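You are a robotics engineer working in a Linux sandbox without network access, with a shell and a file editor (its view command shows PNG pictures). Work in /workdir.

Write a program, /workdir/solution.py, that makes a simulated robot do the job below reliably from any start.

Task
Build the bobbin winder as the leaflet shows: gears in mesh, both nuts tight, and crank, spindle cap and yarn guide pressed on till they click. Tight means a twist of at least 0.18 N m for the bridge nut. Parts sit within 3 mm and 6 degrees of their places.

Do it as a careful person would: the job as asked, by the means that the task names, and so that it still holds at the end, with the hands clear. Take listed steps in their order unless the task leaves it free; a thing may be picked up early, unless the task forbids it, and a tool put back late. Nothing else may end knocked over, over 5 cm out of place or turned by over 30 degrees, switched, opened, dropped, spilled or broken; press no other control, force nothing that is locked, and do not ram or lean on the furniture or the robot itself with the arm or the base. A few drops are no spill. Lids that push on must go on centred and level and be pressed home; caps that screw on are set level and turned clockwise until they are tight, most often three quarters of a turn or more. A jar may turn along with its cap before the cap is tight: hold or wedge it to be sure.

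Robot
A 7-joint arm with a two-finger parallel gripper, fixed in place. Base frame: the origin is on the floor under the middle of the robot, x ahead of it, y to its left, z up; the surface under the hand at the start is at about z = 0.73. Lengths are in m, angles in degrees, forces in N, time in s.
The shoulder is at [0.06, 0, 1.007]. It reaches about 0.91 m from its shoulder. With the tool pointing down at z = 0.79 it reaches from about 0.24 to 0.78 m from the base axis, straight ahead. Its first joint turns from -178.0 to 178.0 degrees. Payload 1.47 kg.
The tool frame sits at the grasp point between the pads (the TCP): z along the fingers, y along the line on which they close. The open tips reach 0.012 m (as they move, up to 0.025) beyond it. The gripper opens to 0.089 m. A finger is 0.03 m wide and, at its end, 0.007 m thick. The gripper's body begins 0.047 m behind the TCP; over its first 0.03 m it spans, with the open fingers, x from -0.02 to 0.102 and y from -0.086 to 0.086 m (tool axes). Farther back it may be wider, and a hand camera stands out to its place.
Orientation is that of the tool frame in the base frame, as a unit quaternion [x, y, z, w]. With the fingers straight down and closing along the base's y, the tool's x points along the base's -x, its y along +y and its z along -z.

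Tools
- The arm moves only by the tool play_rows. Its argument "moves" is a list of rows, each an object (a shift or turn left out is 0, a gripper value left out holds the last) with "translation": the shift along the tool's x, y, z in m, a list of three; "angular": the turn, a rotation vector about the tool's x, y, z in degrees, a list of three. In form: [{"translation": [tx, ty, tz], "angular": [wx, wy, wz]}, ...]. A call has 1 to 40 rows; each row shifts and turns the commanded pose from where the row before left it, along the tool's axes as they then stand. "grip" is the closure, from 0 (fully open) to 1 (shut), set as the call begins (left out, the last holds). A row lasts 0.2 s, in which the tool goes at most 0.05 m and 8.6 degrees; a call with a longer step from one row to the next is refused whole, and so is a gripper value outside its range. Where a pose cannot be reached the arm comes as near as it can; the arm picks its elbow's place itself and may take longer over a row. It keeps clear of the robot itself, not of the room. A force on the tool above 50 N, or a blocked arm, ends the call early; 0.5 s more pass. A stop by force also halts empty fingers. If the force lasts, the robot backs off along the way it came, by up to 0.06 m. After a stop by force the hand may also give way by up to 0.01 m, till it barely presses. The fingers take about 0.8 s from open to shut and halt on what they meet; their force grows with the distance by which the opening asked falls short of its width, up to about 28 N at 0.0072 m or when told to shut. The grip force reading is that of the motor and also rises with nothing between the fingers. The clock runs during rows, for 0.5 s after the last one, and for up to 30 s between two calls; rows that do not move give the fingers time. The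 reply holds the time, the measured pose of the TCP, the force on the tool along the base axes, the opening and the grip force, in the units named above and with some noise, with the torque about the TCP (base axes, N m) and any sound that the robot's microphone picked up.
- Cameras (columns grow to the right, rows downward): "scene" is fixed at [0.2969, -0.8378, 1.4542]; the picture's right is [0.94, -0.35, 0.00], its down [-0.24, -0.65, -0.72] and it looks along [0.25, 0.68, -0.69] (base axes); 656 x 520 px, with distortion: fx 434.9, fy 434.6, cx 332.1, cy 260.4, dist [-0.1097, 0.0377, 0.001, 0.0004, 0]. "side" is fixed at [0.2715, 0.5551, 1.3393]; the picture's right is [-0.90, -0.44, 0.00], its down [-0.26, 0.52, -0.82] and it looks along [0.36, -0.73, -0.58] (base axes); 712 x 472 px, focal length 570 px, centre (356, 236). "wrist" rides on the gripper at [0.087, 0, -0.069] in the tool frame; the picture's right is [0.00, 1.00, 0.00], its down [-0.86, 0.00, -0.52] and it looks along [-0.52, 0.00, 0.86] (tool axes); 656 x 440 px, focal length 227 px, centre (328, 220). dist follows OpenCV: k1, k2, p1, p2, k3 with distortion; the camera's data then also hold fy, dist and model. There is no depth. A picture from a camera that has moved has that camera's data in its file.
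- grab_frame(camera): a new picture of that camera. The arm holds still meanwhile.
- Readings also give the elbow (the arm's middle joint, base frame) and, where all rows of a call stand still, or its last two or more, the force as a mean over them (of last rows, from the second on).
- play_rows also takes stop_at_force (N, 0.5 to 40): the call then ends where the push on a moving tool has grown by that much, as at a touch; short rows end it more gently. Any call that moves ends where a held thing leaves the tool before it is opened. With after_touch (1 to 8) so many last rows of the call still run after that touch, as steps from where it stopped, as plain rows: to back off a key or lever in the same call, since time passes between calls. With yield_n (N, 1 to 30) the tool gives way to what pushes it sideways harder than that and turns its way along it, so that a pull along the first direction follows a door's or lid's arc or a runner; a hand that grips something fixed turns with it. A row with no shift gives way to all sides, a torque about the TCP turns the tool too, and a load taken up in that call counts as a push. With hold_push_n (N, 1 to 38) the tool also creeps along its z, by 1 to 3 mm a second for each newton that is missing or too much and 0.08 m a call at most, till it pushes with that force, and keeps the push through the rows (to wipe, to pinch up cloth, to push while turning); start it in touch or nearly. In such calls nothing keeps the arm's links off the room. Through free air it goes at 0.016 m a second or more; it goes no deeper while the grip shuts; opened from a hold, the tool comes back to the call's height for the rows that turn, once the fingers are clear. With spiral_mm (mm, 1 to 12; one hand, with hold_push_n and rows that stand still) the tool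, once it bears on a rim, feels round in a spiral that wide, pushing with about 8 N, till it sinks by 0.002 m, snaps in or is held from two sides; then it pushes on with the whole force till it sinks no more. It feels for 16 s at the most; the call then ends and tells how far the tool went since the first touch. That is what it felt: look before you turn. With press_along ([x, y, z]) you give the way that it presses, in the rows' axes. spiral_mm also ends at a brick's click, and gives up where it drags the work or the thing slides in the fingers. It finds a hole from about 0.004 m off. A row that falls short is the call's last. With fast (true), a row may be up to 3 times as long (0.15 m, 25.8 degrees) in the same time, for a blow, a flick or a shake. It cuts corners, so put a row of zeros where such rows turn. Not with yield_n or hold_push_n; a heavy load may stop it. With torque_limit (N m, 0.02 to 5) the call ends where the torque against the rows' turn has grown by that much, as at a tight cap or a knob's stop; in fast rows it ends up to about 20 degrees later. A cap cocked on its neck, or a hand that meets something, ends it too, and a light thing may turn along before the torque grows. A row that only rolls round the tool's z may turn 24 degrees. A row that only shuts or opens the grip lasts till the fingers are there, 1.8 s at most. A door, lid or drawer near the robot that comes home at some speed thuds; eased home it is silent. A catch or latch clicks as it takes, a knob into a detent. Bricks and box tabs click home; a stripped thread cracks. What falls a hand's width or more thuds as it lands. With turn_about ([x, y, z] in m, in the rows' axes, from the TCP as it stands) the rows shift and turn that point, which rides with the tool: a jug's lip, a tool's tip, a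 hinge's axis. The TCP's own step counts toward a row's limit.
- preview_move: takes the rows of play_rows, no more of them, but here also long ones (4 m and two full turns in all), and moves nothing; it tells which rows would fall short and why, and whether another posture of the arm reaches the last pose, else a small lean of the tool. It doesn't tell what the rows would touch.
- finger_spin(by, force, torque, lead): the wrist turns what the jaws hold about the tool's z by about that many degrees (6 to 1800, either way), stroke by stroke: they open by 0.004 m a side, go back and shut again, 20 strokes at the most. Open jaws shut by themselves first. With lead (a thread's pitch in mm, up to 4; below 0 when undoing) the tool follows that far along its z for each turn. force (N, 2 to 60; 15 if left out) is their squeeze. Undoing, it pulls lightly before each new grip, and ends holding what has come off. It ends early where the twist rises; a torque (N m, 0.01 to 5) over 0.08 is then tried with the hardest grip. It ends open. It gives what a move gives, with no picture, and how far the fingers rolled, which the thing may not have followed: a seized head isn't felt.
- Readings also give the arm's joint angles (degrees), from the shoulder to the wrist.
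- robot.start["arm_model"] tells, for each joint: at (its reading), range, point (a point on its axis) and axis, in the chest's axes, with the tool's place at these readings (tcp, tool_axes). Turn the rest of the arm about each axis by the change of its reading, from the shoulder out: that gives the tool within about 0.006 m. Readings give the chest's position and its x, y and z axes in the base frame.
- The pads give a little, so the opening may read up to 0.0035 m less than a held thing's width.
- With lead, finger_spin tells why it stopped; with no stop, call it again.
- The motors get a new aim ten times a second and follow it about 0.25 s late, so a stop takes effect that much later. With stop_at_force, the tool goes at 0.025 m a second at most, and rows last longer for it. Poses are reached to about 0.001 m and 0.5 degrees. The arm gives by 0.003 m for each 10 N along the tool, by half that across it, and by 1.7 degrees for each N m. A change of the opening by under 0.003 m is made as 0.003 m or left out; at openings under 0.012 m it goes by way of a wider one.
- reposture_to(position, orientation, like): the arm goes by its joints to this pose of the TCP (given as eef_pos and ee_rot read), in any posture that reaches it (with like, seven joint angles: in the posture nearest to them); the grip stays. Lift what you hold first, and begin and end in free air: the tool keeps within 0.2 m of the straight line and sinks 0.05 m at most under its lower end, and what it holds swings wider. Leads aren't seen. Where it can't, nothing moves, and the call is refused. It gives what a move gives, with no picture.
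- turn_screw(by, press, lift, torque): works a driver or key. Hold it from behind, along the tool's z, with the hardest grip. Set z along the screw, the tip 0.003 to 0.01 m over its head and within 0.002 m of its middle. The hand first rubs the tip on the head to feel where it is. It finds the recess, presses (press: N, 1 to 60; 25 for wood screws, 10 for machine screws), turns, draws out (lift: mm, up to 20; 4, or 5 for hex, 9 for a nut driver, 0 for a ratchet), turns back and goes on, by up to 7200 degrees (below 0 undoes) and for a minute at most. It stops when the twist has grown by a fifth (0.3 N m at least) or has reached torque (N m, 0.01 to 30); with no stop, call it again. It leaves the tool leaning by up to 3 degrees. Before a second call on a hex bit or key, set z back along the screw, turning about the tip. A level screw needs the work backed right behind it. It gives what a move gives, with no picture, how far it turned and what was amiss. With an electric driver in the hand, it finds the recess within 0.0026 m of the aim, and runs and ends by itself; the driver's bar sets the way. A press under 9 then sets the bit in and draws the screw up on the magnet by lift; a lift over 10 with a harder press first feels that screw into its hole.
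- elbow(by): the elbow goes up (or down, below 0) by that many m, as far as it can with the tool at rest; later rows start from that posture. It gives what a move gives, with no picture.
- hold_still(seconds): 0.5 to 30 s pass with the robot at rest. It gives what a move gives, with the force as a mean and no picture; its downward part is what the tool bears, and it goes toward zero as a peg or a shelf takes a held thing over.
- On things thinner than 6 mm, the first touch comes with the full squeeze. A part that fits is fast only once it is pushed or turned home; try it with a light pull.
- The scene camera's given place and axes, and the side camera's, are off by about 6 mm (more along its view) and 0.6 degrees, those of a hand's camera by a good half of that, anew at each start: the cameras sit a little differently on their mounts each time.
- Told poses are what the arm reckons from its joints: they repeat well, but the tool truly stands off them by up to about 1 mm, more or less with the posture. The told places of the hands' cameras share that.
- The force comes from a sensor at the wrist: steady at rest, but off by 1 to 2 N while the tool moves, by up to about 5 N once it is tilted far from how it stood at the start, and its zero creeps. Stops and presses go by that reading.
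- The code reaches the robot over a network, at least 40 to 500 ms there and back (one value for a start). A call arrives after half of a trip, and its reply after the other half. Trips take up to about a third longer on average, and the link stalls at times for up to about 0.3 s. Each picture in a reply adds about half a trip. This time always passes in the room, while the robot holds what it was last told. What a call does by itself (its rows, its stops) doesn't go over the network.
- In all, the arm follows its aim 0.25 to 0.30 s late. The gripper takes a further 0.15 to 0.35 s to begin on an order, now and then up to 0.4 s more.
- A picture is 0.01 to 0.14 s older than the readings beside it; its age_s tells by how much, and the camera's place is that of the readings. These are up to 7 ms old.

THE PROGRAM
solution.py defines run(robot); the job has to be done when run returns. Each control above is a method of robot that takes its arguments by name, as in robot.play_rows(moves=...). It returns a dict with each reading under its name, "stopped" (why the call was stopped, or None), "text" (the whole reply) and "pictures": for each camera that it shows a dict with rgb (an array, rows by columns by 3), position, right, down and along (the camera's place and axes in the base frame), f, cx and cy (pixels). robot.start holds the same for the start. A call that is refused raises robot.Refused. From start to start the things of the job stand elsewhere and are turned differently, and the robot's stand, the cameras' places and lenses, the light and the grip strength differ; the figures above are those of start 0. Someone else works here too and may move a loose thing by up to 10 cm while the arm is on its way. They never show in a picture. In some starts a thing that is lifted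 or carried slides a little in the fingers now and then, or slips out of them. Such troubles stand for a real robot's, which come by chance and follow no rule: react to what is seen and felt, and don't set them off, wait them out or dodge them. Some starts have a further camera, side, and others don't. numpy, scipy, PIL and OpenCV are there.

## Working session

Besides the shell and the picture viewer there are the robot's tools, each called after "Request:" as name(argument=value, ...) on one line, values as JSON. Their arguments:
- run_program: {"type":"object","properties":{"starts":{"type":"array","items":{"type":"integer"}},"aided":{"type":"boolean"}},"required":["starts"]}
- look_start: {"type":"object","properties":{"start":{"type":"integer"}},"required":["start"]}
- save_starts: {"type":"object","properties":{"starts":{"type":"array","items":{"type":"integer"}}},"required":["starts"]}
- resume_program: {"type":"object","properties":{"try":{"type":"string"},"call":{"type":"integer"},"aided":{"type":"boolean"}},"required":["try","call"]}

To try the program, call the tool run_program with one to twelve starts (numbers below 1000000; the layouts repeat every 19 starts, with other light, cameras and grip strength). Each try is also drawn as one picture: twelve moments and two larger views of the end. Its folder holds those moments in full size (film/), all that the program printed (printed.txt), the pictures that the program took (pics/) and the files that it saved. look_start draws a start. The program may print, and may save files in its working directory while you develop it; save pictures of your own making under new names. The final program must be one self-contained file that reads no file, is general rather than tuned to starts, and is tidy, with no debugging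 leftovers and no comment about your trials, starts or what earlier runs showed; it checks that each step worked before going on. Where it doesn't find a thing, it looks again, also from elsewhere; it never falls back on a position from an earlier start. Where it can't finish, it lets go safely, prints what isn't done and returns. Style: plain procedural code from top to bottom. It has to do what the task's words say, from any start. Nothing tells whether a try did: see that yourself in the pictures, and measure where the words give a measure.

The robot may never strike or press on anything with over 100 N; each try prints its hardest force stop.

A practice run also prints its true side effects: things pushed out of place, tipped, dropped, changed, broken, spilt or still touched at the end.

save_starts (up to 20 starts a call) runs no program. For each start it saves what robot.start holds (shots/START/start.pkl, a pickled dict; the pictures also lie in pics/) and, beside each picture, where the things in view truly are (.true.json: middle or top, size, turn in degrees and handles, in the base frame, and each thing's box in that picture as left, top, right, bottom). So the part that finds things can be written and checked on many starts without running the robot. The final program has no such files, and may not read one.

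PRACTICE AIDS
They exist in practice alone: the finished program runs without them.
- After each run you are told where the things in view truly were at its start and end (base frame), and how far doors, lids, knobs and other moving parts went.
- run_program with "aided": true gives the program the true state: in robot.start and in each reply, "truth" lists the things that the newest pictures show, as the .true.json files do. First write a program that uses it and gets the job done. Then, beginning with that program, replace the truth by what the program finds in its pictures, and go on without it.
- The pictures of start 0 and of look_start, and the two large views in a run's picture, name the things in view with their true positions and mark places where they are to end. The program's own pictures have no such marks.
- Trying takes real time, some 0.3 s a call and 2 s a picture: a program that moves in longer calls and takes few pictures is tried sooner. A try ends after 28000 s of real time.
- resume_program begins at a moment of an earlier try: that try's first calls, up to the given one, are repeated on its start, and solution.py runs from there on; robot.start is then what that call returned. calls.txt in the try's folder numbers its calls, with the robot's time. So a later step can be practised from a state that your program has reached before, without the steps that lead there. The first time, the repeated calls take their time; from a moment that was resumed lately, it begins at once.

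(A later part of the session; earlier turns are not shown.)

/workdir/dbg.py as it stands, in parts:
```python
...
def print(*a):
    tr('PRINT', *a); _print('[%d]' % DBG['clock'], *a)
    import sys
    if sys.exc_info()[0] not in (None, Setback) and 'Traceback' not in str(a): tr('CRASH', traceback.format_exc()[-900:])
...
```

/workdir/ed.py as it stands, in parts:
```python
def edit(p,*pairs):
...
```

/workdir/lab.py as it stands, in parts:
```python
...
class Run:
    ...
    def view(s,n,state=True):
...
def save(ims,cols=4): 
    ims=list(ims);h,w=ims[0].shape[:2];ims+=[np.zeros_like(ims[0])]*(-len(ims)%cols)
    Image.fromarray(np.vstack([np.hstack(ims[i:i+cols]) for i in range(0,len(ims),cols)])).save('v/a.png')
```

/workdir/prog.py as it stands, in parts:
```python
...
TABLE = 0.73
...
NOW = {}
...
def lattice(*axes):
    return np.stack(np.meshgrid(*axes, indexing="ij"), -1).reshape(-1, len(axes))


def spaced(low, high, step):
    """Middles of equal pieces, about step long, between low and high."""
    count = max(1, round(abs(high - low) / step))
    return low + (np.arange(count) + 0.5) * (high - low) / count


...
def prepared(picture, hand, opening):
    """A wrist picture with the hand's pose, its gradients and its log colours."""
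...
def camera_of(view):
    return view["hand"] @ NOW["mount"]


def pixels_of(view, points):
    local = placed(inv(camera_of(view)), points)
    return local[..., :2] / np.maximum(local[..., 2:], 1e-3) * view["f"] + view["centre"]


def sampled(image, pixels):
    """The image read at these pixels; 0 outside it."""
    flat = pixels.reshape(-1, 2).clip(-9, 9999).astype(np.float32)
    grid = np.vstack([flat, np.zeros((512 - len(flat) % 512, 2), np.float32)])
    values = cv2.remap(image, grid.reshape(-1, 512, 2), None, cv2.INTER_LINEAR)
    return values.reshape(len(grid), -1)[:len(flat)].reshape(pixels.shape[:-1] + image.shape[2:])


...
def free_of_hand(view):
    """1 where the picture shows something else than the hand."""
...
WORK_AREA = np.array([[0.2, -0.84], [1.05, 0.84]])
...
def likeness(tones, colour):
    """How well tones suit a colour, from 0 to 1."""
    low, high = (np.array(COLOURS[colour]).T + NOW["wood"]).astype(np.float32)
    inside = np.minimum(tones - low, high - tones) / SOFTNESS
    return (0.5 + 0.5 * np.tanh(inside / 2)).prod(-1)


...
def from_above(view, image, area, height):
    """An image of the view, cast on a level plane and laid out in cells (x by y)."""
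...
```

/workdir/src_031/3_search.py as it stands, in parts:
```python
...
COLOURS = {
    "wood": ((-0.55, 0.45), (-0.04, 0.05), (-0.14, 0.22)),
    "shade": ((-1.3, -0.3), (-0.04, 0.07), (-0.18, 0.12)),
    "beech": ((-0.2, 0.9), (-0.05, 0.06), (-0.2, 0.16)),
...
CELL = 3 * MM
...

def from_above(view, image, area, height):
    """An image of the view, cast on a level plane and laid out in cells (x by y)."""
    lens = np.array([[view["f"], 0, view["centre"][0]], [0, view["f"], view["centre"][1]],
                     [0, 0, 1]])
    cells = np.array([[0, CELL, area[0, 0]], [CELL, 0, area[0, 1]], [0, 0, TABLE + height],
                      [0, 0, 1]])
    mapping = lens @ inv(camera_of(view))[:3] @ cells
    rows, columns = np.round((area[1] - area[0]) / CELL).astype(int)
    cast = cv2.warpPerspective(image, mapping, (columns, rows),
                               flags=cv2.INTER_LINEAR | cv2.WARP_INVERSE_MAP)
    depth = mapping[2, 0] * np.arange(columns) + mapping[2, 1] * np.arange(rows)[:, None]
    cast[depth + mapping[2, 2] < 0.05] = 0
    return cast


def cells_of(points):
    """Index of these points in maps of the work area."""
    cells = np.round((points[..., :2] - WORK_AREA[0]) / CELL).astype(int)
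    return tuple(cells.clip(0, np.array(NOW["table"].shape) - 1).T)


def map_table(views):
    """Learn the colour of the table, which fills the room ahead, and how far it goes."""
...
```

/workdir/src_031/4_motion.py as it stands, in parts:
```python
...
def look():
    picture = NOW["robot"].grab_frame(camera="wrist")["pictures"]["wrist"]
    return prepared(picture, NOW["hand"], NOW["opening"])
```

```bash
cd /workdir; cat tv.sh; grep -E "PRINT|CHOOSE|SEARCH|FOUND|DROP|TAKE_STOCK|DO_STEP" runs/033_start114/trace.txt | sed 's/  */ /g' | cut -c1-190 | head -150
```

```text
#!/bin/bash
# tv.sh run from to [grep -v pattern]
awk -v a=$2 -v b=$3 '$2>=a && $2<=b' runs/$1*/trace.txt | grep -v "${4:-LOOK}" | grep -v LOOK | sed 's/ q \[[^]]*\]//; s/  */ /g; s/, /,/g; s/stopped in row/row/; s/the tool went since the first touch/went/; s/it sank and bears again,or is held from two sides/sank/' | cut -c1-${W:-170}
 0 0.0 DO_STEP double gear
 0 0.0 TAKE_STOCK ['base', 'leaflet', 'bridge', 'large gear', 'double gear', 'spindle gear', 'crank', 'yarn guide', 'bobbin', 'spacer', 'spacer', 'drive collar', 'tension disc', 'nut', 'nut'
 28 34.3 SEARCH -> base 0.58 [ 0.5654 -0.1887 0.7657] up 0 askew False (7s)
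 40 55.3 SEARCH -> leaflet 0.50 [ 0.8424 -0.1239 0.8609] up 28 askew False (22s)
 40 55.3 SEARCH -> bridge 0.82 [ 0.6766 -0.1874 0.735 ] up 0 askew False (12s)
 40 55.3 SEARCH -> large gear 0.59 [0.5456 0.1806 0.7685] up 0 askew False (7s)
 40 55.3 SEARCH -> double gear 0.58 [0.6565 0.0374 0.7485] up 0 askew False (13s)
 40 55.3 SEARCH -> spindle gear 0.48 [0.8798 0.1164 0.8005] up 0 askew False (5s)
 40 55.3 SEARCH -> None (7s)
 40 55.3 SEARCH -> None (9s)
 40 55.3 SEARCH -> yarn guide 0.46 [0.786 0.5291 0.7385] up 89 askew False (5s)
 40 55.3 SEARCH -> None (4s)
 40 55.3 SEARCH -> None (7s)
 40 55.3 SEARCH -> spacer 0.79 [ 0.4504 -0.1234 0.749 ] up 0 askew False (4s)
 40 55.3 SEARCH -> spacer 0.78 [ 0.7421 -0.1257 0.749 ] up 0 askew False (4s)
 40 55.3 SEARCH -> None (2s)
 40 55.3 SEARCH -> None (6s)
 40 55.3 SEARCH -> tension disc 0.38 [ 0.4198 -0.1973 0.7345] up 0 askew False (5s)
 40 55.3 SEARCH -> nut 0.69 [ 0.3678 -0.3193 0.736 ] up 0 askew False (5s)
 40 55.3 SEARCH -> None (5s)
 40 55.3 SEARCH -> None (4s)
 40 55.3 SEARCH -> None (3s)
 40 55.3 SEARCH -> None (3s)
 40 55.3 SEARCH -> None (2s)
 40 55.3 SEARCH -> None (2s)
 40 55.3 TAKE_STOCK -> (['crank', 'bobbin', 'drive collar', 'nut', 'tension weight', 'spindle cap'], [-2.4, 1.7, 6.9, 0.3, 0.2, 0.2]) (184s)
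 40 55.3 CHOOSE_PART -> (array([0.6565, 0.0374, 0.7485]), 'az 8 tilt 0', 0.032, False) (1s)
 65 124.3 DO_STEP -> True (238s)
 65 124.3 DO_STEP spindle gear
 65 124.3 CHOOSE_PART -> (array([0.8798, 0.1164, 0.8005]), 'az -27 tilt 54', 0.022, array([0.6448, 0.07 ])) (12s)
 83 170.7 CHOOSE_PART -> (array([0.6448, 0.0708, 0.8005]), 'az 6 tilt 0', 0.022, False) (0s)
 91 181.6 PRINT Beginning again: something is no longer where it was.
 94 186.8 TAKE_STOCK ['bridge', 'crank', 'bobbin', 'drive collar', 'nut', 'tension weight', 'spindle cap']
 135 239.7 SEARCH -> bridge 0.85 [ 0.676 -0.1871 0.735 ] up 0 askew False (2s)
 135 239.7 FOUND bridge ('0.85', False, array([114., 1., 5.]), 0) TRUE [(array([114., 0., 5.]), 0)]
 135 239.7 SEARCH -> None (2s)
 135 239.7 SEARCH -> None (2s)
 135 239.7 SEARCH -> None (1s)
 135 239.7 SEARCH -> None (2s)
 135 239.7 SEARCH -> None (1s)
 135 239.7 SEARCH -> None (1s)
 135 239.7 SEARCH -> None (1s)
 135 239.7 SEARCH -> None (1s)
 135 239.7 SEARCH -> tension weight 0.42 [0.4913 0.4254 0.739 ] up 0 askew False (1s)
 135 239.7 SEARCH -> None (1s)
 135 239.7 SEARCH -> None (1s)
 135 239.7 TAKE_STOCK -> (['crank', 'bobbin', 'drive collar', 'nut', 'spindle cap'], [-2.4, 1.7, 6.9, 0.3, 0.2, 0.2]) (56s)
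 135 239.7 CHOOSE_PART -> (array([0.6458, 0.0713, 0.8005]), 'az 2 tilt 0', 0.022, False) (0s)
 157 291.8 DO_STEP -> True (157s)
 157 291.8 DO_STEP large gear
 157 291.8 CHOOSE_PART -> (array([0.5458, 0.1812, 0.7685]), 'az 14 tilt 0', 0.032, False) (0s)
 180 332.8 DO_STEP -> True (47s)
 180 332.8 DO_STEP spacer
 180 332.8 CHOOSE_PART -> (array([ 0.4504, -0.1234, 0.749 ]), 'az -14 tilt 0', 0.032, False) (2s)
 185 339.6 PRINT Beginning again: something is no longer where it was.
 188 344.6 TAKE_STOCK ['crank', 'bobbin', 'drive collar', 'tension disc', 'nut', 'spindle cap']
 224 391.2 PRINT One view is left out: the arm refused a move (it found no way there; nothing moved).
 239 415.0 SEARCH -> None (2s)
 239 415.0 SEARCH -> None (2s)
 239 415.0 SEARCH -> None (1s)
 239 415.0 SEARCH -> None (3s)
 239 415.0 SEARCH -> None (1s)
 239 415.0 SEARCH -> None (2s)
 239 415.0 SEARCH -> tension disc 0.42 [ 0.4187 -0.1944 0.7345] up 0 askew False (1s)
 239 415.0 SEARCH -> tension disc 0.42 [ 0.4192 -0.1953 0.7345] up 0 askew False (2s)
 239 415.0 SEARCH -> tension disc 0.53 [ 0.5379 -0.1679 0.7633] up 68 askew True (9s)
 239 415.0 FOUND tension disc ('0.53', True, array([-25., 21., 33.]), 68) TRUE [(array([-133., -369., 4.]), 0)]
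 239 415.0 SEARCH -> nut 0.85 [ 0.4223 -0.1927 0.736 ] up 0 askew False (2s)
 239 415.0 SEARCH -> None (2s)
 239 415.0 SEARCH -> None (3s)
 239 415.0 SEARCH -> tension weight 0.45 [0.4926 0.42 0.7956] up 109 askew True (5s)
 239 415.0 FOUND tension weight ('0.45', True, array([-69., 609., 66.]), 109) TRUE [(array([ -67., -207., 9.]), 0)]
 239 415.0 SEARCH -> None (1s)
 239 415.0 SEARCH -> None (1s)
 239 415.0 TAKE_STOCK -> (['crank', 'bobbin', 'drive collar', 'spindle cap'], [-2.4, 1.7, 6.9, 0.3, 0.2, 0.2]) (98s)
 239 415.0 CHOOSE_PART -> (array([ 0.4503, -0.1232, 0.749 ]), 'az -15 tilt 0', 0.032, False) (2s)
 261 485.2 DO_STEP -> True (179s)
 261 485.2 DO_STEP spacer
 261 485.2 CHOOSE_PART -> (array([ 0.7421, -0.1257, 0.749 ]), 'az -59 tilt 0', 0.032, False) (2s)
 298 556.1 PRINT Beginning again: the spacer needed a second look.
 300 559.9 DO_STEP -> True (85s)
 300 559.9 DO_STEP bridge
 308 612.9 PRINT Beginning again: the bridge had to be pushed clear.
 311 617.6 TAKE_STOCK ['bridge', 'crank', 'bobbin', 'drive collar', 'spindle cap']
 352 668.6 SEARCH -> bridge 0.84 [ 0.6864 -0.092 0.735 ] up 0 askew False (2s)
 352 668.6 FOUND bridge ('0.84', False, array([124., 98., 5.]), 0) TRUE [(array([125., 97., 5.]), 0)]
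 352 668.6 SEARCH -> None (2s)
 352 668.6 SEARCH -> None (2s)
 352 668.6 SEARCH -> None (1s)
 352 668.6 SEARCH -> None (3s)
 352 668.6 SEARCH -> None (1s)
 352 668.6 SEARCH -> None (2s)
 352 668.6 SEARCH -> None (1s)
 352 668.6 SEARCH -> None (1s)
 352 668.6 TAKE_STOCK -> (['crank', 'bobbin', 'drive collar', 'spindle cap'], [-2.4, 1.7, 6.9, 0.3, 0.2, 0.2]) (54s)
 361 721.7 PRINT Beginning again: the bridge had to be pushed clear.
 364 726.4 TAKE_STOCK ['bridge', 'crank', 'bobbin', 'drive collar', 'spindle cap']
 405 778.5 SEARCH -> bridge 0.83 [0.6963 0.0067 0.735 ] up 0 askew False (2s)
 405 778.5 FOUND bridge ('0.83', False, array([133., 197., 5.]), 0) TRUE [(array([134., 196., 5.]), 0)]
 405 778.5 SEARCH -> None (2s)
 405 778.5 SEARCH -> None (2s)
 405 778.5 SEARCH -> None (1s)
 405 778.5 SEARCH -> None (2s)
 405 778.5 SEARCH -> None (1s)
 405 778.5 SEARCH -> None (1s)
 405 778.5 SEARCH -> None (1s)
 405 778.5 SEARCH -> None (1s)
 405 778.5 TAKE_STOCK -> (['crank', 'bobbin', 'drive collar', 'spindle cap'], [-2.4, 1.7, 6.9, 0.3, 0.2, 0.2]) (51s)
 414 835.3 PRINT Beginning again: the bridge had to be pushed clear.
 417 840.0 TAKE_STOCK ['bridge', 'crank', 'bobbin', 'drive collar', 'spindle cap']
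 458 893.5 SEARCH -> bridge 0.87 [ 0.6868 -0.0915 0.735 ] up 0 askew False (2s)
 458 893.5 FOUND bridge ('0.87', False, array([125., 98., 5.]), 0) TRUE [(array([126., 98., 5.]), 0)]
 458 893.5 SEARCH -> None (2s)
 458 893.5 SEARCH -> None (2s)
 458 893.5 SEARCH -> None (1s)
 458 893.5 SEARCH -> None (2s)
 458 893.5 SEARCH -> None (1s)
 458 893.5 SEARCH -> None (1s)
 458 893.5 SEARCH -> None (1s)
 458 893.5 SEARCH -> None (1s)
 458 893.5 TAKE_STOCK -> (['crank', 'bobbin', 'drive collar', 'spindle cap'], [-2.4, 1.7, 6.9, 0.3, 0.2, 0.2]) (52s)
 467 946.9 PRINT Beginning again: the bridge had to be pushed clear.
 470 951.5 TAKE_STOCK ['bridge', 'crank', 'bobbin', 'drive collar', 'spindle cap']
 511 1006.8 SEARCH -> bridge 0.83 [0.697 0.0059 0.735 ] up 0 askew False (2s)
 511 1006.8 FOUND bridge ('0.83', False, array([134., 196., 5.]), 0) TRUE [(array([135., 195., 5.]), 0)]
 511 1006.8 SEARCH -> None (2s)
 511 1006.8 SEARCH -> None (2s)
 511 1006.8 SEARCH -> None (1s)
 511 1006.8 SEARCH -> None (2s)
 511 1006.8 SEARCH -> None (1s)
 511 1006.8 SEARCH -> None (1s)
 511 1006.8 SEARCH -> None (1s)
 511 1006.8 SEARCH -> None (1s)
 511 1006.8 TAKE_STOCK -> (['crank', 'bobbin', 'drive collar', 'spindle cap'], [-2.4, 1.7, 6.9, 0.3, 0.2, 0.2]) (53s)
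 519 1062.9 PRINT Beginning again: the bridge had to be pushed clear.
 522 1067.7 TAKE_STOCK ['bridge', 'crank', 'bobbin', 'drive collar', 'spindle cap']
 563 1121.1 SEARCH -> bridge 0.82 [ 0.6889 -0.0891 0.735 ] up 0 askew False (2s)
 563 1121.1 FOUND bridge ('0.82', False, array([127., 101., 5.]), 0) TRUE [(array([128., 100., 5.]), 0)]
 563 1121.1 SEARCH -> None (3s)
 563 1121.1 SEARCH -> None (3s)
 563 1121.1 SEARCH -> None (2s)
 563 1121.1 SEARCH -> None (3s)
 563 1121.1 SEARCH -> None (1s)
 563 1121.1 SEARCH -> None (1s)
 563 1121.1 SEARCH -> None (1s)
 563 1121.1 SEARCH -> None (1s)
 563 1121.1 TAKE_STOCK -> (['crank', 'bobbin', 'drive collar', 'spindle cap'], [-2.4, 1.7, 6.9, 0.3, 0.2, 0.2]) (51s)
 572 1174.6 PRINT Beginning again: the bridge had to be pushed clear.
 576 1180.6 TAKE_STOCK ['bridge', 'crank', 'bobbin', 'drive collar', 'spindle cap']
 617 1234.6 SEARCH -> bridge 0.84 [0.6986 0.0051 0.735 ] up 0 askew False (5s)
```

```bash
cd /workdir && export OMP_NUM_THREADS=1 OPENBLAS_NUM_THREADS=1 && cat > t29.py <<'E'
from lab import *
R=Run(sys.argv[1])
V=[R.view(v['n'],False) for v in R.V[:9]]
R.view(R.V[14]['n'])
ims=[cv2.resize(v['rgb'],None,fx=.6,fy=.6,interpolation=cv2.INTER_AREA) for v in V]
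h,w=ims[0].shape[:2]
def pad(a):
    a=np.dstack([a]*3) if a.ndim==2 else a
    s=min(w/a.shape[1],h/a.shape[0]);a=cv2.resize(a.astype(np.uint8),None,fx=s,fy=s);o=np.zeros((h,w,3),np.uint8);o[:a.shape[0],:a.shape[1]]=a;return o
votes = sum(from_above(view, (likeness(view["tones"], "wood") - 0.55) * free_of_hand(view), WORK_AREA, 0) for view in V)
top=sum(from_above(v,np.dstack([v['rgb']*free_of_hand(v)[...,None],free_of_hand(v)]).astype(np.float32),WORK_AREA,0) for v in V);top=top[...,:3]/(top[...,3:]+1e-6)
ims+=[pad((NOW['table'][::-1,::-1]>0)*255),pad(((votes[::-1,::-1]>0.05)*255)),pad(top[::-1,::-1])]
print(NOW['wood'])
save(ims,3)
E
python t29.py 033_start114
```

```text
[ 4.7857  0.0746 -0.467 ]
```

View /workdir/v/a.png

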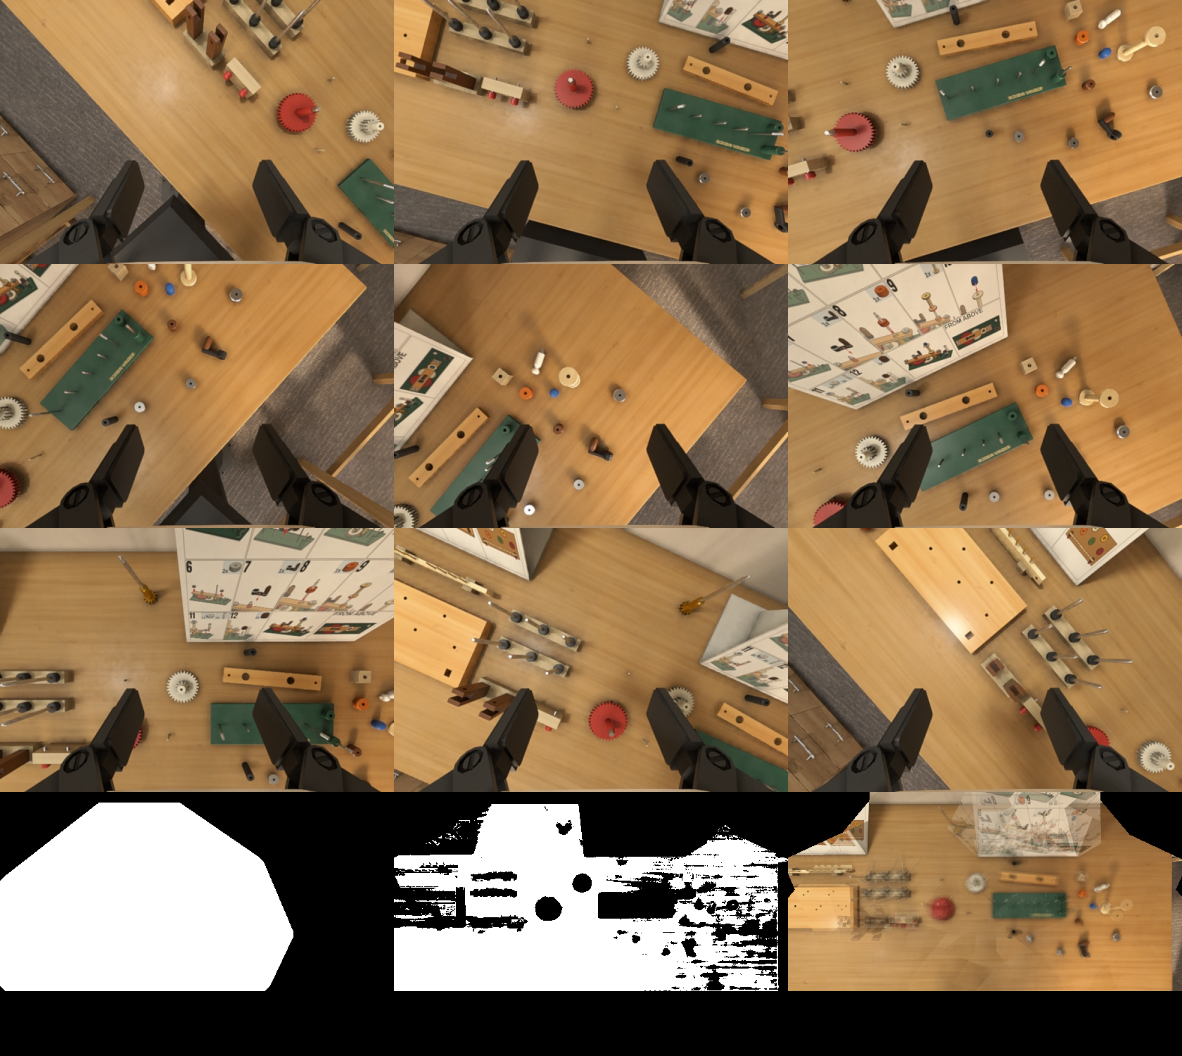

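```bash
cd /workdir && export OMP_NUM_THREADS=1 OPENBLAS_NUM_THREADS=1 && cat > t30.py <<'E'
from lab import *
ims=[]
for d in sorted(glob.glob('runs/0[23]*_start*')):
    if d[5:8] in ('032',): continue
    try: R=Run(d)
    except Exception as e: continue
    if len(R.V)<15 or R.L['wood'] is None: continue
    V=[R.view(v['n'],False) for v in R.V[:9]]
    R.view(R.V[14]['n'])
    out=[]
    for x0,x1,y0,y1 in ((.3,.5,.3,.6),(.3,.5,-.15,.15),(.3,.5,-.7,-.45),(.6,.8,-.7,-.45),(.6,.8,.1,.35)):
        P=lattice(spaced(x0,x1,.01),spaced(y0,y1,.01),[TABLE])
        T=np.vstack([sampled(v['tones'],p)[sampled(free_of_hand(v),p)>.9] for v in V for p in [pixels_of(v,P)]])
        m=np.median(T,0)-NOW['wood']; out.append('%5.2f %6.3f %5.2f'%tuple(m))
    print(d[5:].ljust(13),' | '.join(out),' area %.2f'%((NOW['table']>0).mean()))
E
python t30.py
```

```text
024_start25    0.25 -0.001  0.06 |  0.03  0.004  0.00 | -0.23 -0.026  0.35 | -0.07 -0.030  0.28 |  0.13 -0.011  0.00  area 0.70
024_start27    0.20 -0.001  0.04 |  0.04 -0.000  0.00 | -0.07  0.002 -0.01 | -0.08  0.001 -0.01 |  0.08 -0.005  0.01  area 0.76
024_start28    0.17 -0.011  0.03 | -0.01  0.007  0.00 |  0.03 -0.004 -0.03 |  0.05 -0.001 -0.03 |  0.10 -0.006  0.00  area 0.71
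024_start29    0.15 -0.006  0.03 |  0.02  0.002 -0.00 |  0.03  0.002 -0.04 |  0.01 -0.003 -0.04 |  0.05 -0.003 -0.01  area 0.75
024_start30    0.21 -0.007  0.02 |  0.00  0.012 -0.00 | -0.20 -0.037  0.35 | -0.05 -0.041  0.33 |  0.08 -0.001 -0.00  area 0.71
024_start32    0.20 -0.003  0.03 | -0.04  0.015  0.01 | -0.04 -0.004 -0.01 |  0.00 -0.007 -0.03 |  0.03 -0.001  0.00  area 0.77
024_start34    0.21 -0.008  0.02 |  0.03  0.003 -0.00 | -0.24 -0.022  0.33 | -0.05 -0.014  0.20 |  0.08 -0.007 -0.01  area 0.69
024_start35    0.22  0.006  0.05 |  0.06 -0.001 -0.01 | -0.08  0.004 -0.02 | -0.08  0.002 -0.03 |  0.09 -0.007  0.00  area 0.77
024_start36    0.17 -0.003  0.04 | -0.17  0.014  0.04 | -0.01 -0.002 -0.05 | -0.01 -0.002 -0.06 |  0.10 -0.005 -0.00  area 0.75
026_start52    0.26 -0.004  0.06 |  0.04  0.005  0.01 | -0.26 -0.034  0.36 | -0.26 -0.042  0.33 |  0.06 -0.002  0.01  area 0.65
026_start56    0.26 -0.003  0.04 |  0.05  0.002 -0.01 | -0.21 -0.024  0.34 | -0.08 -0.022  0.27 |  0.12 -0.004 -0.01  area 0.72
026_start57    0.21 -0.001  0.02 |  0.09 -0.001  0.00 | -0.05  0.006 -0.01 | -0.14  0.006 -0.02 |  0.08 -0.001 -0.02  area 0.80
026_start58    0.22 -0.005  0.02 |  0.05  0.001 -0.00 | -0.08  0.008 -0.01 | -0.11  0.010 -0.02 |  0.11 -0.010 -0.01  area 0.74
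026_start59    0.25 -0.001  0.06 | -0.01  0.004 -0.00 | -0.21  0.010 -0.01 | -0.13  0.006 -0.01 |  0.12 -0.007 -0.00  area 0.75
026_start60    0.35  0.001  0.06 |  0.09 -0.002 -0.00 | -0.23  0.012 -0.03 | -0.21  0.009 -0.03 |  0.23 -0.011 -0.00  area 0.66
026_start64    0.18 -0.004  0.04 |  0.03  0.010  0.00 | -0.04 -0.017  0.31 |  0.01 -0.017  0.25 |  0.04 -0.009  0.02  area 0.70
026_start69    0.14 -0.002  0.03 |  0.06 -0.002 -0.00 |  0.13 -0.002 -0.06 |  0.04 -0.003 -0.05 |  0.01  0.002  0.01  area 0.77
027_start56    0.26 -0.003  0.04 |  0.05  0.002 -0.01 | -0.21 -0.025  0.34 | -0.08 -0.019  0.26 |  0.12 -0.004 -0.01  area 0.75
027_start57    0.21 -0.001  0.02 |  0.09 -0.001  0.00 | -0.05  0.006 -0.01 | -0.15  0.006 -0.02 |  0.09 -0.001 -0.02  area 0.82
027_start58    0.23 -0.005  0.02 |  0.06  0.000  0.00 | -0.09  0.008 -0.01 | -0.12  0.010 -0.02 |  0.11 -0.010 -0.01  area 0.76
027_start59    0.25 -0.001  0.06 | -0.01  0.004 -0.00 | -0.21  0.010 -0.01 | -0.13  0.007 -0.01 |  0.12 -0.007 -0.00  area 0.77
027_start60    0.35  0.001  0.06 |  0.09 -0.002 -0.00 | -0.23  0.012 -0.03 | -0.21  0.009 -0.03 |  0.23 -0.011 -0.00  area 0.68
027_start63    0.23  0.008  0.05 | -0.03  0.014  0.01 | -0.07 -0.019  0.35 | -0.03 -0.022  0.32 |  0.10 -0.008  0.00  area 0.71
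027_start64    0.18 -0.004  0.04 |  0.03  0.010  0.00 | -0.05 -0.017  0.31 |  0.00 -0.017  0.25 |  0.04 -0.009  0.02  area 0.72
027_start69    0.14 -0.002  0.03 |  0.06 -0.003  0.00 |  0.12 -0.002 -0.06 |  0.04 -0.003 -0.05 |  0.01  0.001  0.01  area 0.80
028_start57    0.20 -0.000  0.02 |  0.09 -0.001  0.00 | -0.05  0.006 -0.01 | -0.14  0.007 -0.02 |  0.08 -0.001 -0.02  area 0.81
028_start63    0.22  0.007  0.05 | -0.02  0.013  0.01 | -0.07 -0.019  0.35 | -0.03 -0.022  0.32 |  0.09 -0.008 -0.00  area 0.72
028_start64    0.18 -0.004  0.04 |  0.03  0.010  0.00 | -0.04 -0.017  0.31 |  0.02 -0.017  0.25 |  0.04 -0.009  0.02  area 0.72
028_start70    0.20  0.001  0.04 |  0.00  0.007  0.00 | -0.04  0.001 -0.01 | -0.04  0.000 -0.02 |  0.09 -0.008 -0.00  area 0.77
028_start71    0.31 -0.008  0.06 |  0.02  0.002  0.01 | -0.40 -0.029  0.36 | -0.33 -0.037  0.33 |  0.10 -0.005  0.01  area 0.65
028_start74    0.24 -0.003  0.05 |  0.03  0.008  0.00 | -0.12  0.008 -0.01 | -0.10  0.009 -0.02 |  0.13 -0.011 -0.01  area 0.77
028_start75    0.02 -0.011  0.06 |  0.06  0.002 -0.00 |  0.06 -0.012  0.33 |  0.08 -0.012  0.29 | -0.04  0.004  0.01  area 0.74
028_start77    0.25  0.002  0.05 |  0.07 -0.003 -0.01 | -0.09  0.006 -0.03 | -0.15  0.010 -0.04 |  0.13 -0.008  0.01  area 0.78
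029_start63    0.23  0.008  0.05 | -0.02  0.013  0.01 | -0.07 -0.019  0.35 | -0.03 -0.021  0.32 |  0.10 -0.008 -0.00  area 0.71
029_start75    0.03 -0.011  0.06 |  0.06  0.002 -0.01 |  0.06 -0.012  0.33 |  0.07 -0.011  0.28 | -0.04  0.004  0.01  area 0.74
030_start100   0.33  0.006 -0.01 | -0.05  0.016  0.01 | -0.26 -0.034  0.35 | -0.05 -0.038  0.33 |  0.08  0.006 -0.00  area 0.71
030_start101   0.28 -0.006  0.01 | -0.04  0.016  0.00 | -0.24 -0.037  0.35 | -0.03 -0.041  0.32 |  0.08 -0.000  0.00  area 0.72
030_start102   0.20  0.002  0.04 |  0.04  0.005  0.01 | -0.09 -0.014  0.34 | -0.01 -0.015  0.28 |  0.05 -0.005  0.01  area 0.76
030_start107   0.19  0.003  0.03 |  0.05 -0.005 -0.01 | -0.06  0.006 -0.03 | -0.09  0.007 -0.04 |  0.04 -0.003  0.01  area 0.80
030_start109   0.29 -0.009  0.05 | -0.00  0.002 -0.00 | -0.40 -0.031  0.36 | -0.37 -0.043  0.34 |  0.10 -0.007  0.00  area 0.58
030_start111   0.14 -0.004  0.03 |  0.03  0.003 -0.00 |  0.08  0.003 -0.04 |  0.03  0.003 -0.04 | -0.00 -0.003  0.01  area 0.78
030_start112   0.26 -0.002  0.05 |  0.02  0.005 -0.01 | -0.14  0.006 -0.02 | -0.12  0.004 -0.02 |  0.13 -0.006 -0.01  area 0.77
030_start113   0.28 -0.004  0.01 |  0.08  0.007 -0.02 | -0.10 -0.046  0.33 | -0.04 -0.038  0.16 |  0.10  0.007 -0.00  area 0.74
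031_start115   0.23  0.002  0.04 |  0.08 -0.004 -0.01 | -0.09  0.002 -0.02 | -0.14  0.004 -0.03 |  0.12 -0.008  0.01  area 0.77
031_start116   0.16 -0.013  0.01 | -0.04  0.013  0.00 | -0.05 -0.001  0.01 | -0.07 -0.003  0.00 |  0.05 -0.002 -0.01  area 0.76
031_start117   0.23  0.012  0.01 | -0.02  0.005  0.01 | -0.01 -0.004 -0.02 |  0.03 -0.008 -0.04 |  0.09 -0.005 -0.00  area 0.75
031_start118   0.17  0.006  0.03 |  0.04 -0.000  0.00 | -0.05  0.013 -0.03 | -0.05  0.005 -0.04 |  0.06 -0.003 -0.01  area 0.83
031_start119   0.10 -0.011  0.02 | -0.06  0.018  0.00 | -0.13 -0.030  0.35 |  0.00 -0.036  0.32 | -0.02 -0.003  0.00  area 0.70
031_start123   0.21 -0.009  0.04 |  0.01  0.003  0.00 |  0.08  0.002 -0.07 |  0.07  0.001 -0.07 |  0.10 -0.008  0.01  area 0.77
031_start124   0.23 -0.008  0.01 |  0.13 -0.001 -0.01 | -0.03 -0.001 -0.02 | -0.10  0.001 -0.02 |  0.09 -0.006 -0.02  area 0.77
031_start129   0.26  0.000  0.02 |  0.05  0.003 -0.00 | -0.20 -0.008  0.31 | -0.08 -0.008  0.30 |  0.08 -0.005 -0.01  area 0.70
033_start114   0.20 -0.009  0.04 |  0.05 -0.001 -0.01 |  0.12  0.018 -0.12 | -0.05  0.029 -0.09 |  0.07 -0.009 -0.01  area 0.58
033_start120   0.22 -0.002  0.04 |  0.00  0.009  0.00 | -0.26 -0.022  0.34 | -0.07 -0.028  0.31 |  0.09 -0.009 -0.00  area 0.72
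033_start121   0.24  0.003  0.05 |  0.04  0.002 -0.00 | -0.16 -0.012  0.33 | -0.04 -0.010  0.27 |  0.11 -0.010  0.02  area 0.75
033_start122   0.22  0.001  0.06 |  0.04 -0.002 -0.00 | -0.12  0.008 -0.02 | -0.14  0.005 -0.03 |  0.11 -0.009  0.01  area 0.77
033_start125   0.34  0.001  0.08 |  0.07  0.001 -0.00 | -0.51 -0.017  0.34 | -0.30 -0.024  0.30 |  0.18 -0.006  0.03  area 0.69
033_start126   0.20 -0.006  0.02 |  0.08 -0.004 -0.01 | -0.07  0.004 -0.04 | -0.09  0.004 -0.05 |  0.04 -0.001  0.01  area 0.78
033_start127   0.23  0.001  0.04 |  0.02  0.008  0.00 | -0.07  0.003 -0.01 | -0.10  0.001 -0.02 |  0.10 -0.008 -0.00  area 0.78
033_start128   0.27 -0.012  0.04 | -0.01  0.006  0.00 | -0.38 -0.031  0.35 | -0.37 -0.038  0.33 |  0.08 -0.004  0.00  area 0.48
```

```bash
cd /workdir && export OMP_NUM_THREADS=1 OPENBLAS_NUM_THREADS=1 && python - <<'E'
from ed import edit
edit('src/3_search.py', '''    "wood": ((-0.55, 0.45), (-0.04, 0.05), (-0.14, 0.22)),
''', '''    "tinted wood": ((-1, 0.6), (-0.06, 0.1), (-0.35, 0.18)),
    "wood": ((-0.55, 0.45), (-0.04, 0.05), (-0.14, 0.22)),
''', ('def from_above(view, image, area, height):', 'def cells_of(points):'), '''def cells_to_pixels(view, area, height):
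    """The homography from the cells (x by y) of a level plane to a view's pixels."""
    lens = np.array([[view["f"], 0, view["centre"][0]], [0, view["f"], view["centre"][1]],
                     [0, 0, 1]])
    cells = np.array([[0, CELL, area[0, 0]], [CELL, 0, area[0, 1]], [0, 0, TABLE + height],
                      [0, 0, 1]])
    return lens @ inv(camera_of(view))[:3] @ cells


def from_above(view, image, area, height):
    """An image of the view, cast on a level plane and laid out in cells."""
    mapping = cells_to_pixels(view, area, height)
    rows, columns = np.round((area[1] - area[0]) / CELL).astype(int)
    cast = cv2.warpPerspective(image, mapping, (columns, rows),
                               flags=cv2.INTER_LINEAR | cv2.WARP_INVERSE_MAP)
    depth = mapping[2, 0] * np.arange(columns) + mapping[2, 1] * np.arange(rows)[:, None]
    cast[depth + mapping[2, 2] < 0.05] = 0
    return cast


def untinted(view):
    """A view without the tint that the lamps give to each part of the table."""
    if "tint" in NOW:
        view["tones"][..., 1:] -= cv2.warpPerspective(
            NOW["tint"], cells_to_pixels(view, WORK_AREA, 0), view["tones"].shape[1::-1],
            borderMode=cv2.BORDER_REPLICATE)
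    return view


''')
E
cat ed.py; sed -n 40,100p src/3_search.py
```

```text
def edit(p,*pairs):
    s=open(p).read()
    for a,b in zip(pairs[::2],pairs[1::2]):
        if isinstance(a,tuple):
            i=s.index(a[0]);j=s.index(a[1],i) if a[1] else len(s);s=s[:i]+b+s[j:]
        else:
            assert s.count(a)==1,(p,a,s.count(a));s=s.replace(a,b)
    open(p,'w').write(s)

def cells_to_pixels(view, area, height):
    """The homography from the cells (x by y) of a level plane to a view's pixels."""
    lens = np.array([[view["f"], 0, view["centre"][0]], [0, view["f"], view["centre"][1]],
                     [0, 0, 1]])
    cells = np.array([[0, CELL, area[0, 0]], [CELL, 0, area[0, 1]], [0, 0, TABLE + height],
                      [0, 0, 1]])
    return lens @ inv(camera_of(view))[:3] @ cells


def from_above(view, image, area, height):
    """An image of the view, cast on a level plane and laid out in cells."""
    mapping = cells_to_pixels(view, area, height)
    rows, columns = np.round((area[1] - area[0]) / CELL).astype(int)
    cast = cv2.warpPerspective(image, mapping, (columns, rows),
                               flags=cv2.INTER_LINEAR | cv2.WARP_INVERSE_MAP)
    depth = mapping[2, 0] * np.arange(columns) + mapping[2, 1] * np.arange(rows)[:, None]
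    cast[depth + mapping[2, 2] < 0.05] = 0
    return cast


def untinted(view):
    """A view without the tint that the lamps give to each part of the table."""
    if "tint" in NOW:
        view["tones"][..., 1:] -= cv2.warpPerspective(
            NOW["tint"], cells_to_pixels(view, WORK_AREA, 0), view["tones"].shape[1::-1],
            borderMode=cv2.BORDER_REPLICATE)
    return view


def cells_of(points):
    """Index of these points in maps of the work area."""
    cells = np.round((points[..., :2] - WORK_AREA[0]) / CELL).astype(int)
    return tuple(cells.clip(0, np.array(NOW["table"].shape) - 1).T)


def map_table(views):
    """Learn the colour of the table, which fills the room ahead, and how far it goes."""
    points = lattice(spaced(0.35, 0.75, 0.01), spaced(-0.4, 0.4, 0.01), [TABLE])
    tones = [sampled(view["tones"], pixels)[sampled(free_of_hand(view), pixels) > 0.9]
             for view in views for pixels in [pixels_of(view, points)]]
    NOW["wood"] = np.median(np.vstack(tones), 0)
    votes = sum(from_above(view, (likeness(view["tones"], "wood") - 0.55) * free_of_hand(view),
                           WORK_AREA, 0) for view in views)
    patches = ndimage.label(ndimage.binary_opening(votes > 0.05, iterations=7))[0]
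    wooden = patches == 1 + np.argmax(np.bincount(patches.ravel())[1:])
    table = np.zeros(wooden.shape, np.uint8)
    cv2.fillConvexPoly(table, cv2.convexHull(cv2.findNonZero(wooden.astype(np.uint8))), 1)
    NOW["table"] = ndimage.distance_transform_edt(np.pad(table, 1))[1:-1, 1:-1] * CELL


def close_off(leaflet):
    """No part lies under the leaflet: its stand is there."""
    under = np.zeros(NOW["table"].shape, bool)
    under[cells_of(placed(leaflet["pose"], leaflet["hull"]))] = True
    NOW["table"] = np.minimum(NOW["table"], ndimage.distance_transform_edt(~under) * CELL + 0.012)


def map_clutter(views):
    """Points of whatever else stands on the table: the columns that hide it in every view."""
    images = []
```

```bash
cd /workdir && export OMP_NUM_THREADS=1 OPENBLAS_NUM_THREADS=1 && python - <<'E'
from ed import edit
edit('src/3_search.py', ('def map_table(views):', '    patches = ndimage.label'), '''def map_table(views):
    """Learn the colour of the table, which fills the room ahead, its tints and how far it goes."""
    points = lattice(spaced(0.35, 0.75, 0.01), spaced(-0.4, 0.4, 0.01), [TABLE])
    tones = [sampled(view["tones"], pixels)[sampled(free_of_hand(view), pixels) > 0.9]
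             for view in views for pixels in [pixels_of(view, points)]]
    NOW["wood"] = np.median(np.vstack(tones), 0)
    total = 0
    for view in views:
        free = free_of_hand(view)
        wooden = likeness(view["tones"], "tinted wood") * free
        tints = (view["tones"] - NOW["wood"])[..., 1:] * wooden[..., None]
        total += from_above(view, np.dstack([tints, wooden, free]).astype(np.float32), WORK_AREA, 0)
    smooth = cv2.GaussianBlur(total, (0, 0), 0.07 / CELL)
    NOW["tint"] = smooth[..., :2] / (smooth[..., 2:3] + 0.02)
    for view in views:
        untinted(view)
    votes = total[..., 2] - 0.55 * total[..., 3]
''')
edit('src/4_motion.py', '''    return prepared(picture, NOW["hand"], NOW["opening"])''', '''    return untinted(prepared(picture, NOW["hand"], NOW["opening"]))''')
E
cat > t31.py <<'E'
from lab import *
ims=[];seen=set()
for d in sorted(glob.glob('runs/0[23]*_start*'),reverse=True):
    k=d.split('start')[1]
    if k in seen: continue
    try: R=Run(d)
    except Exception as e: continue
    if len(R.V)<15 or R.L['wood'] is None: continue
    seen.add(k)
    NOW.pop('tint',None)
    R.view(R.V[0]['n']); old=NOW['table']
    V=[R.view(v['n'],False) for v in R.V[:9]]
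    map_table(V)
    top=sum(from_above(v,np.dstack([v['rgb']*free_of_hand(v)[...,None],free_of_hand(v)]).astype(np.float32),WORK_AREA,0) for v in V);top=(top[...,:3]/(top[...,3:]+1e-6)).astype(np.uint8).copy()
    for T,c in ((old,(255,0,0)),(NOW['table'],(0,0,255))):
        cv2.drawContours(top,cv2.findContours((T>0.013).astype(np.uint8),cv2.RETR_EXTERNAL,cv2.CHAIN_APPROX_SIMPLE)[0],-1,c,3)
    top=cv2.resize(top[::-1,::-1],None,fx=.45,fy=.45,interpolation=cv2.INTER_AREA); cv2.putText(top,k,(2,12),0,.45,(255,255,255),1)
    ims.append(top); print(k,NOW['tint'][NOW['table']>0].min(0).round(2),NOW['tint'][NOW['table']>0].max(0).round(2),end='; ')
save(ims,6)
E
python t31.py | cut -c1-1500
```

```text
128 [-0.02 -0.01] [0.01 0.07]; 127 [-0.01 -0.03] [0.02 0.1 ]; 126 [-0.02 -0.04] [0.02 0.12]; 125 [-0.02 -0.03] [0.02 0.09]; 122 [-0.01 -0.05] [0.02 0.1 ]; 121 [-0.01 -0.03] [0.02 0.07]; 120 [-0.01 -0.02] [0.02 0.09]; 114 [-0.02 -0.12] [0.05 0.07]; 124 [-0.02 -0.04] [0.02 0.11]; 118 [-0.02 -0.04] [0.02 0.07]; 116 [-0.02 -0.04] [0.01 0.1 ]; 115 [-0.01 -0.03] [0.02 0.1 ]; 129 [-0.01 -0.03] [0.02 0.07]; 123 [-0.02 -0.08] [0.02 0.09]; 119 [-0.02 -0.02] [0.02 0.08]; 117 [-0.01 -0.05] [0.02 0.1 ]; 113 [-0.02 -0.04] [0.02 0.08]; 112 [-0.02 -0.03] [0.02 0.1 ]; 111 [-0.01 -0.05] [0.02 0.09]; 109 [-0.02 -0.01] [0.01 0.08]; 107 [-0.02 -0.04] [0.02 0.12]; 102 [-0.01 -0.03] [0.02 0.07]; 101 [-0.01 -0.02] [0.02 0.08]; 100 [-0.01 -0.03] [0.02 0.08]; 75 [-0.02 -0.05] [0.02 0.09]; 63 [-0.01 -0.02] [0.02 0.09]; 77 [-0.02 -0.04] [0.03 0.11]; 74 [-0.01 -0.03] [0.02 0.1 ]; 71 [-0.01 -0.02] [0.02 0.09]; 70 [-0.01 -0.03] [0.02 0.1 ]; 64 [-0.02 -0.05] [0.01 0.07]; 57 [-0.03 -0.05] [0.02 0.05]; 69 [-0.03 -0.06] [0.02 0.13]; 60 [-0.01 -0.05] [0.02 0.1 ]; 59 [-0.02 -0.03] [0.02 0.1 ]; 58 [-0.01 -0.04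] [0.02 0.09]; 56 [-0.01 -0.02] [0.01 0.07]; 52 [-0.01 -0.02] [0.01 0.09]; 36 [-0.03 -0.08] [0.02 0.1 ]; 35 [-0.01 -0.04] [0.02 0.1 ]; 34 [-0.01 -0.02] [0.02 0.08]; 32 [-0.01 -0.04] [0.02 0.1 ]; 30 [-0.01 -0.02] [0.01 0.06]; 29 [-0.02 -0.05] [0.01 0.11]; 28 [-0.03 -0.04] [0.01 0.07]; 27 [-0.01 -0.03] [0.02 0.09]; 25 [-0.01 -0.03] [0.02 0.09]; 
```

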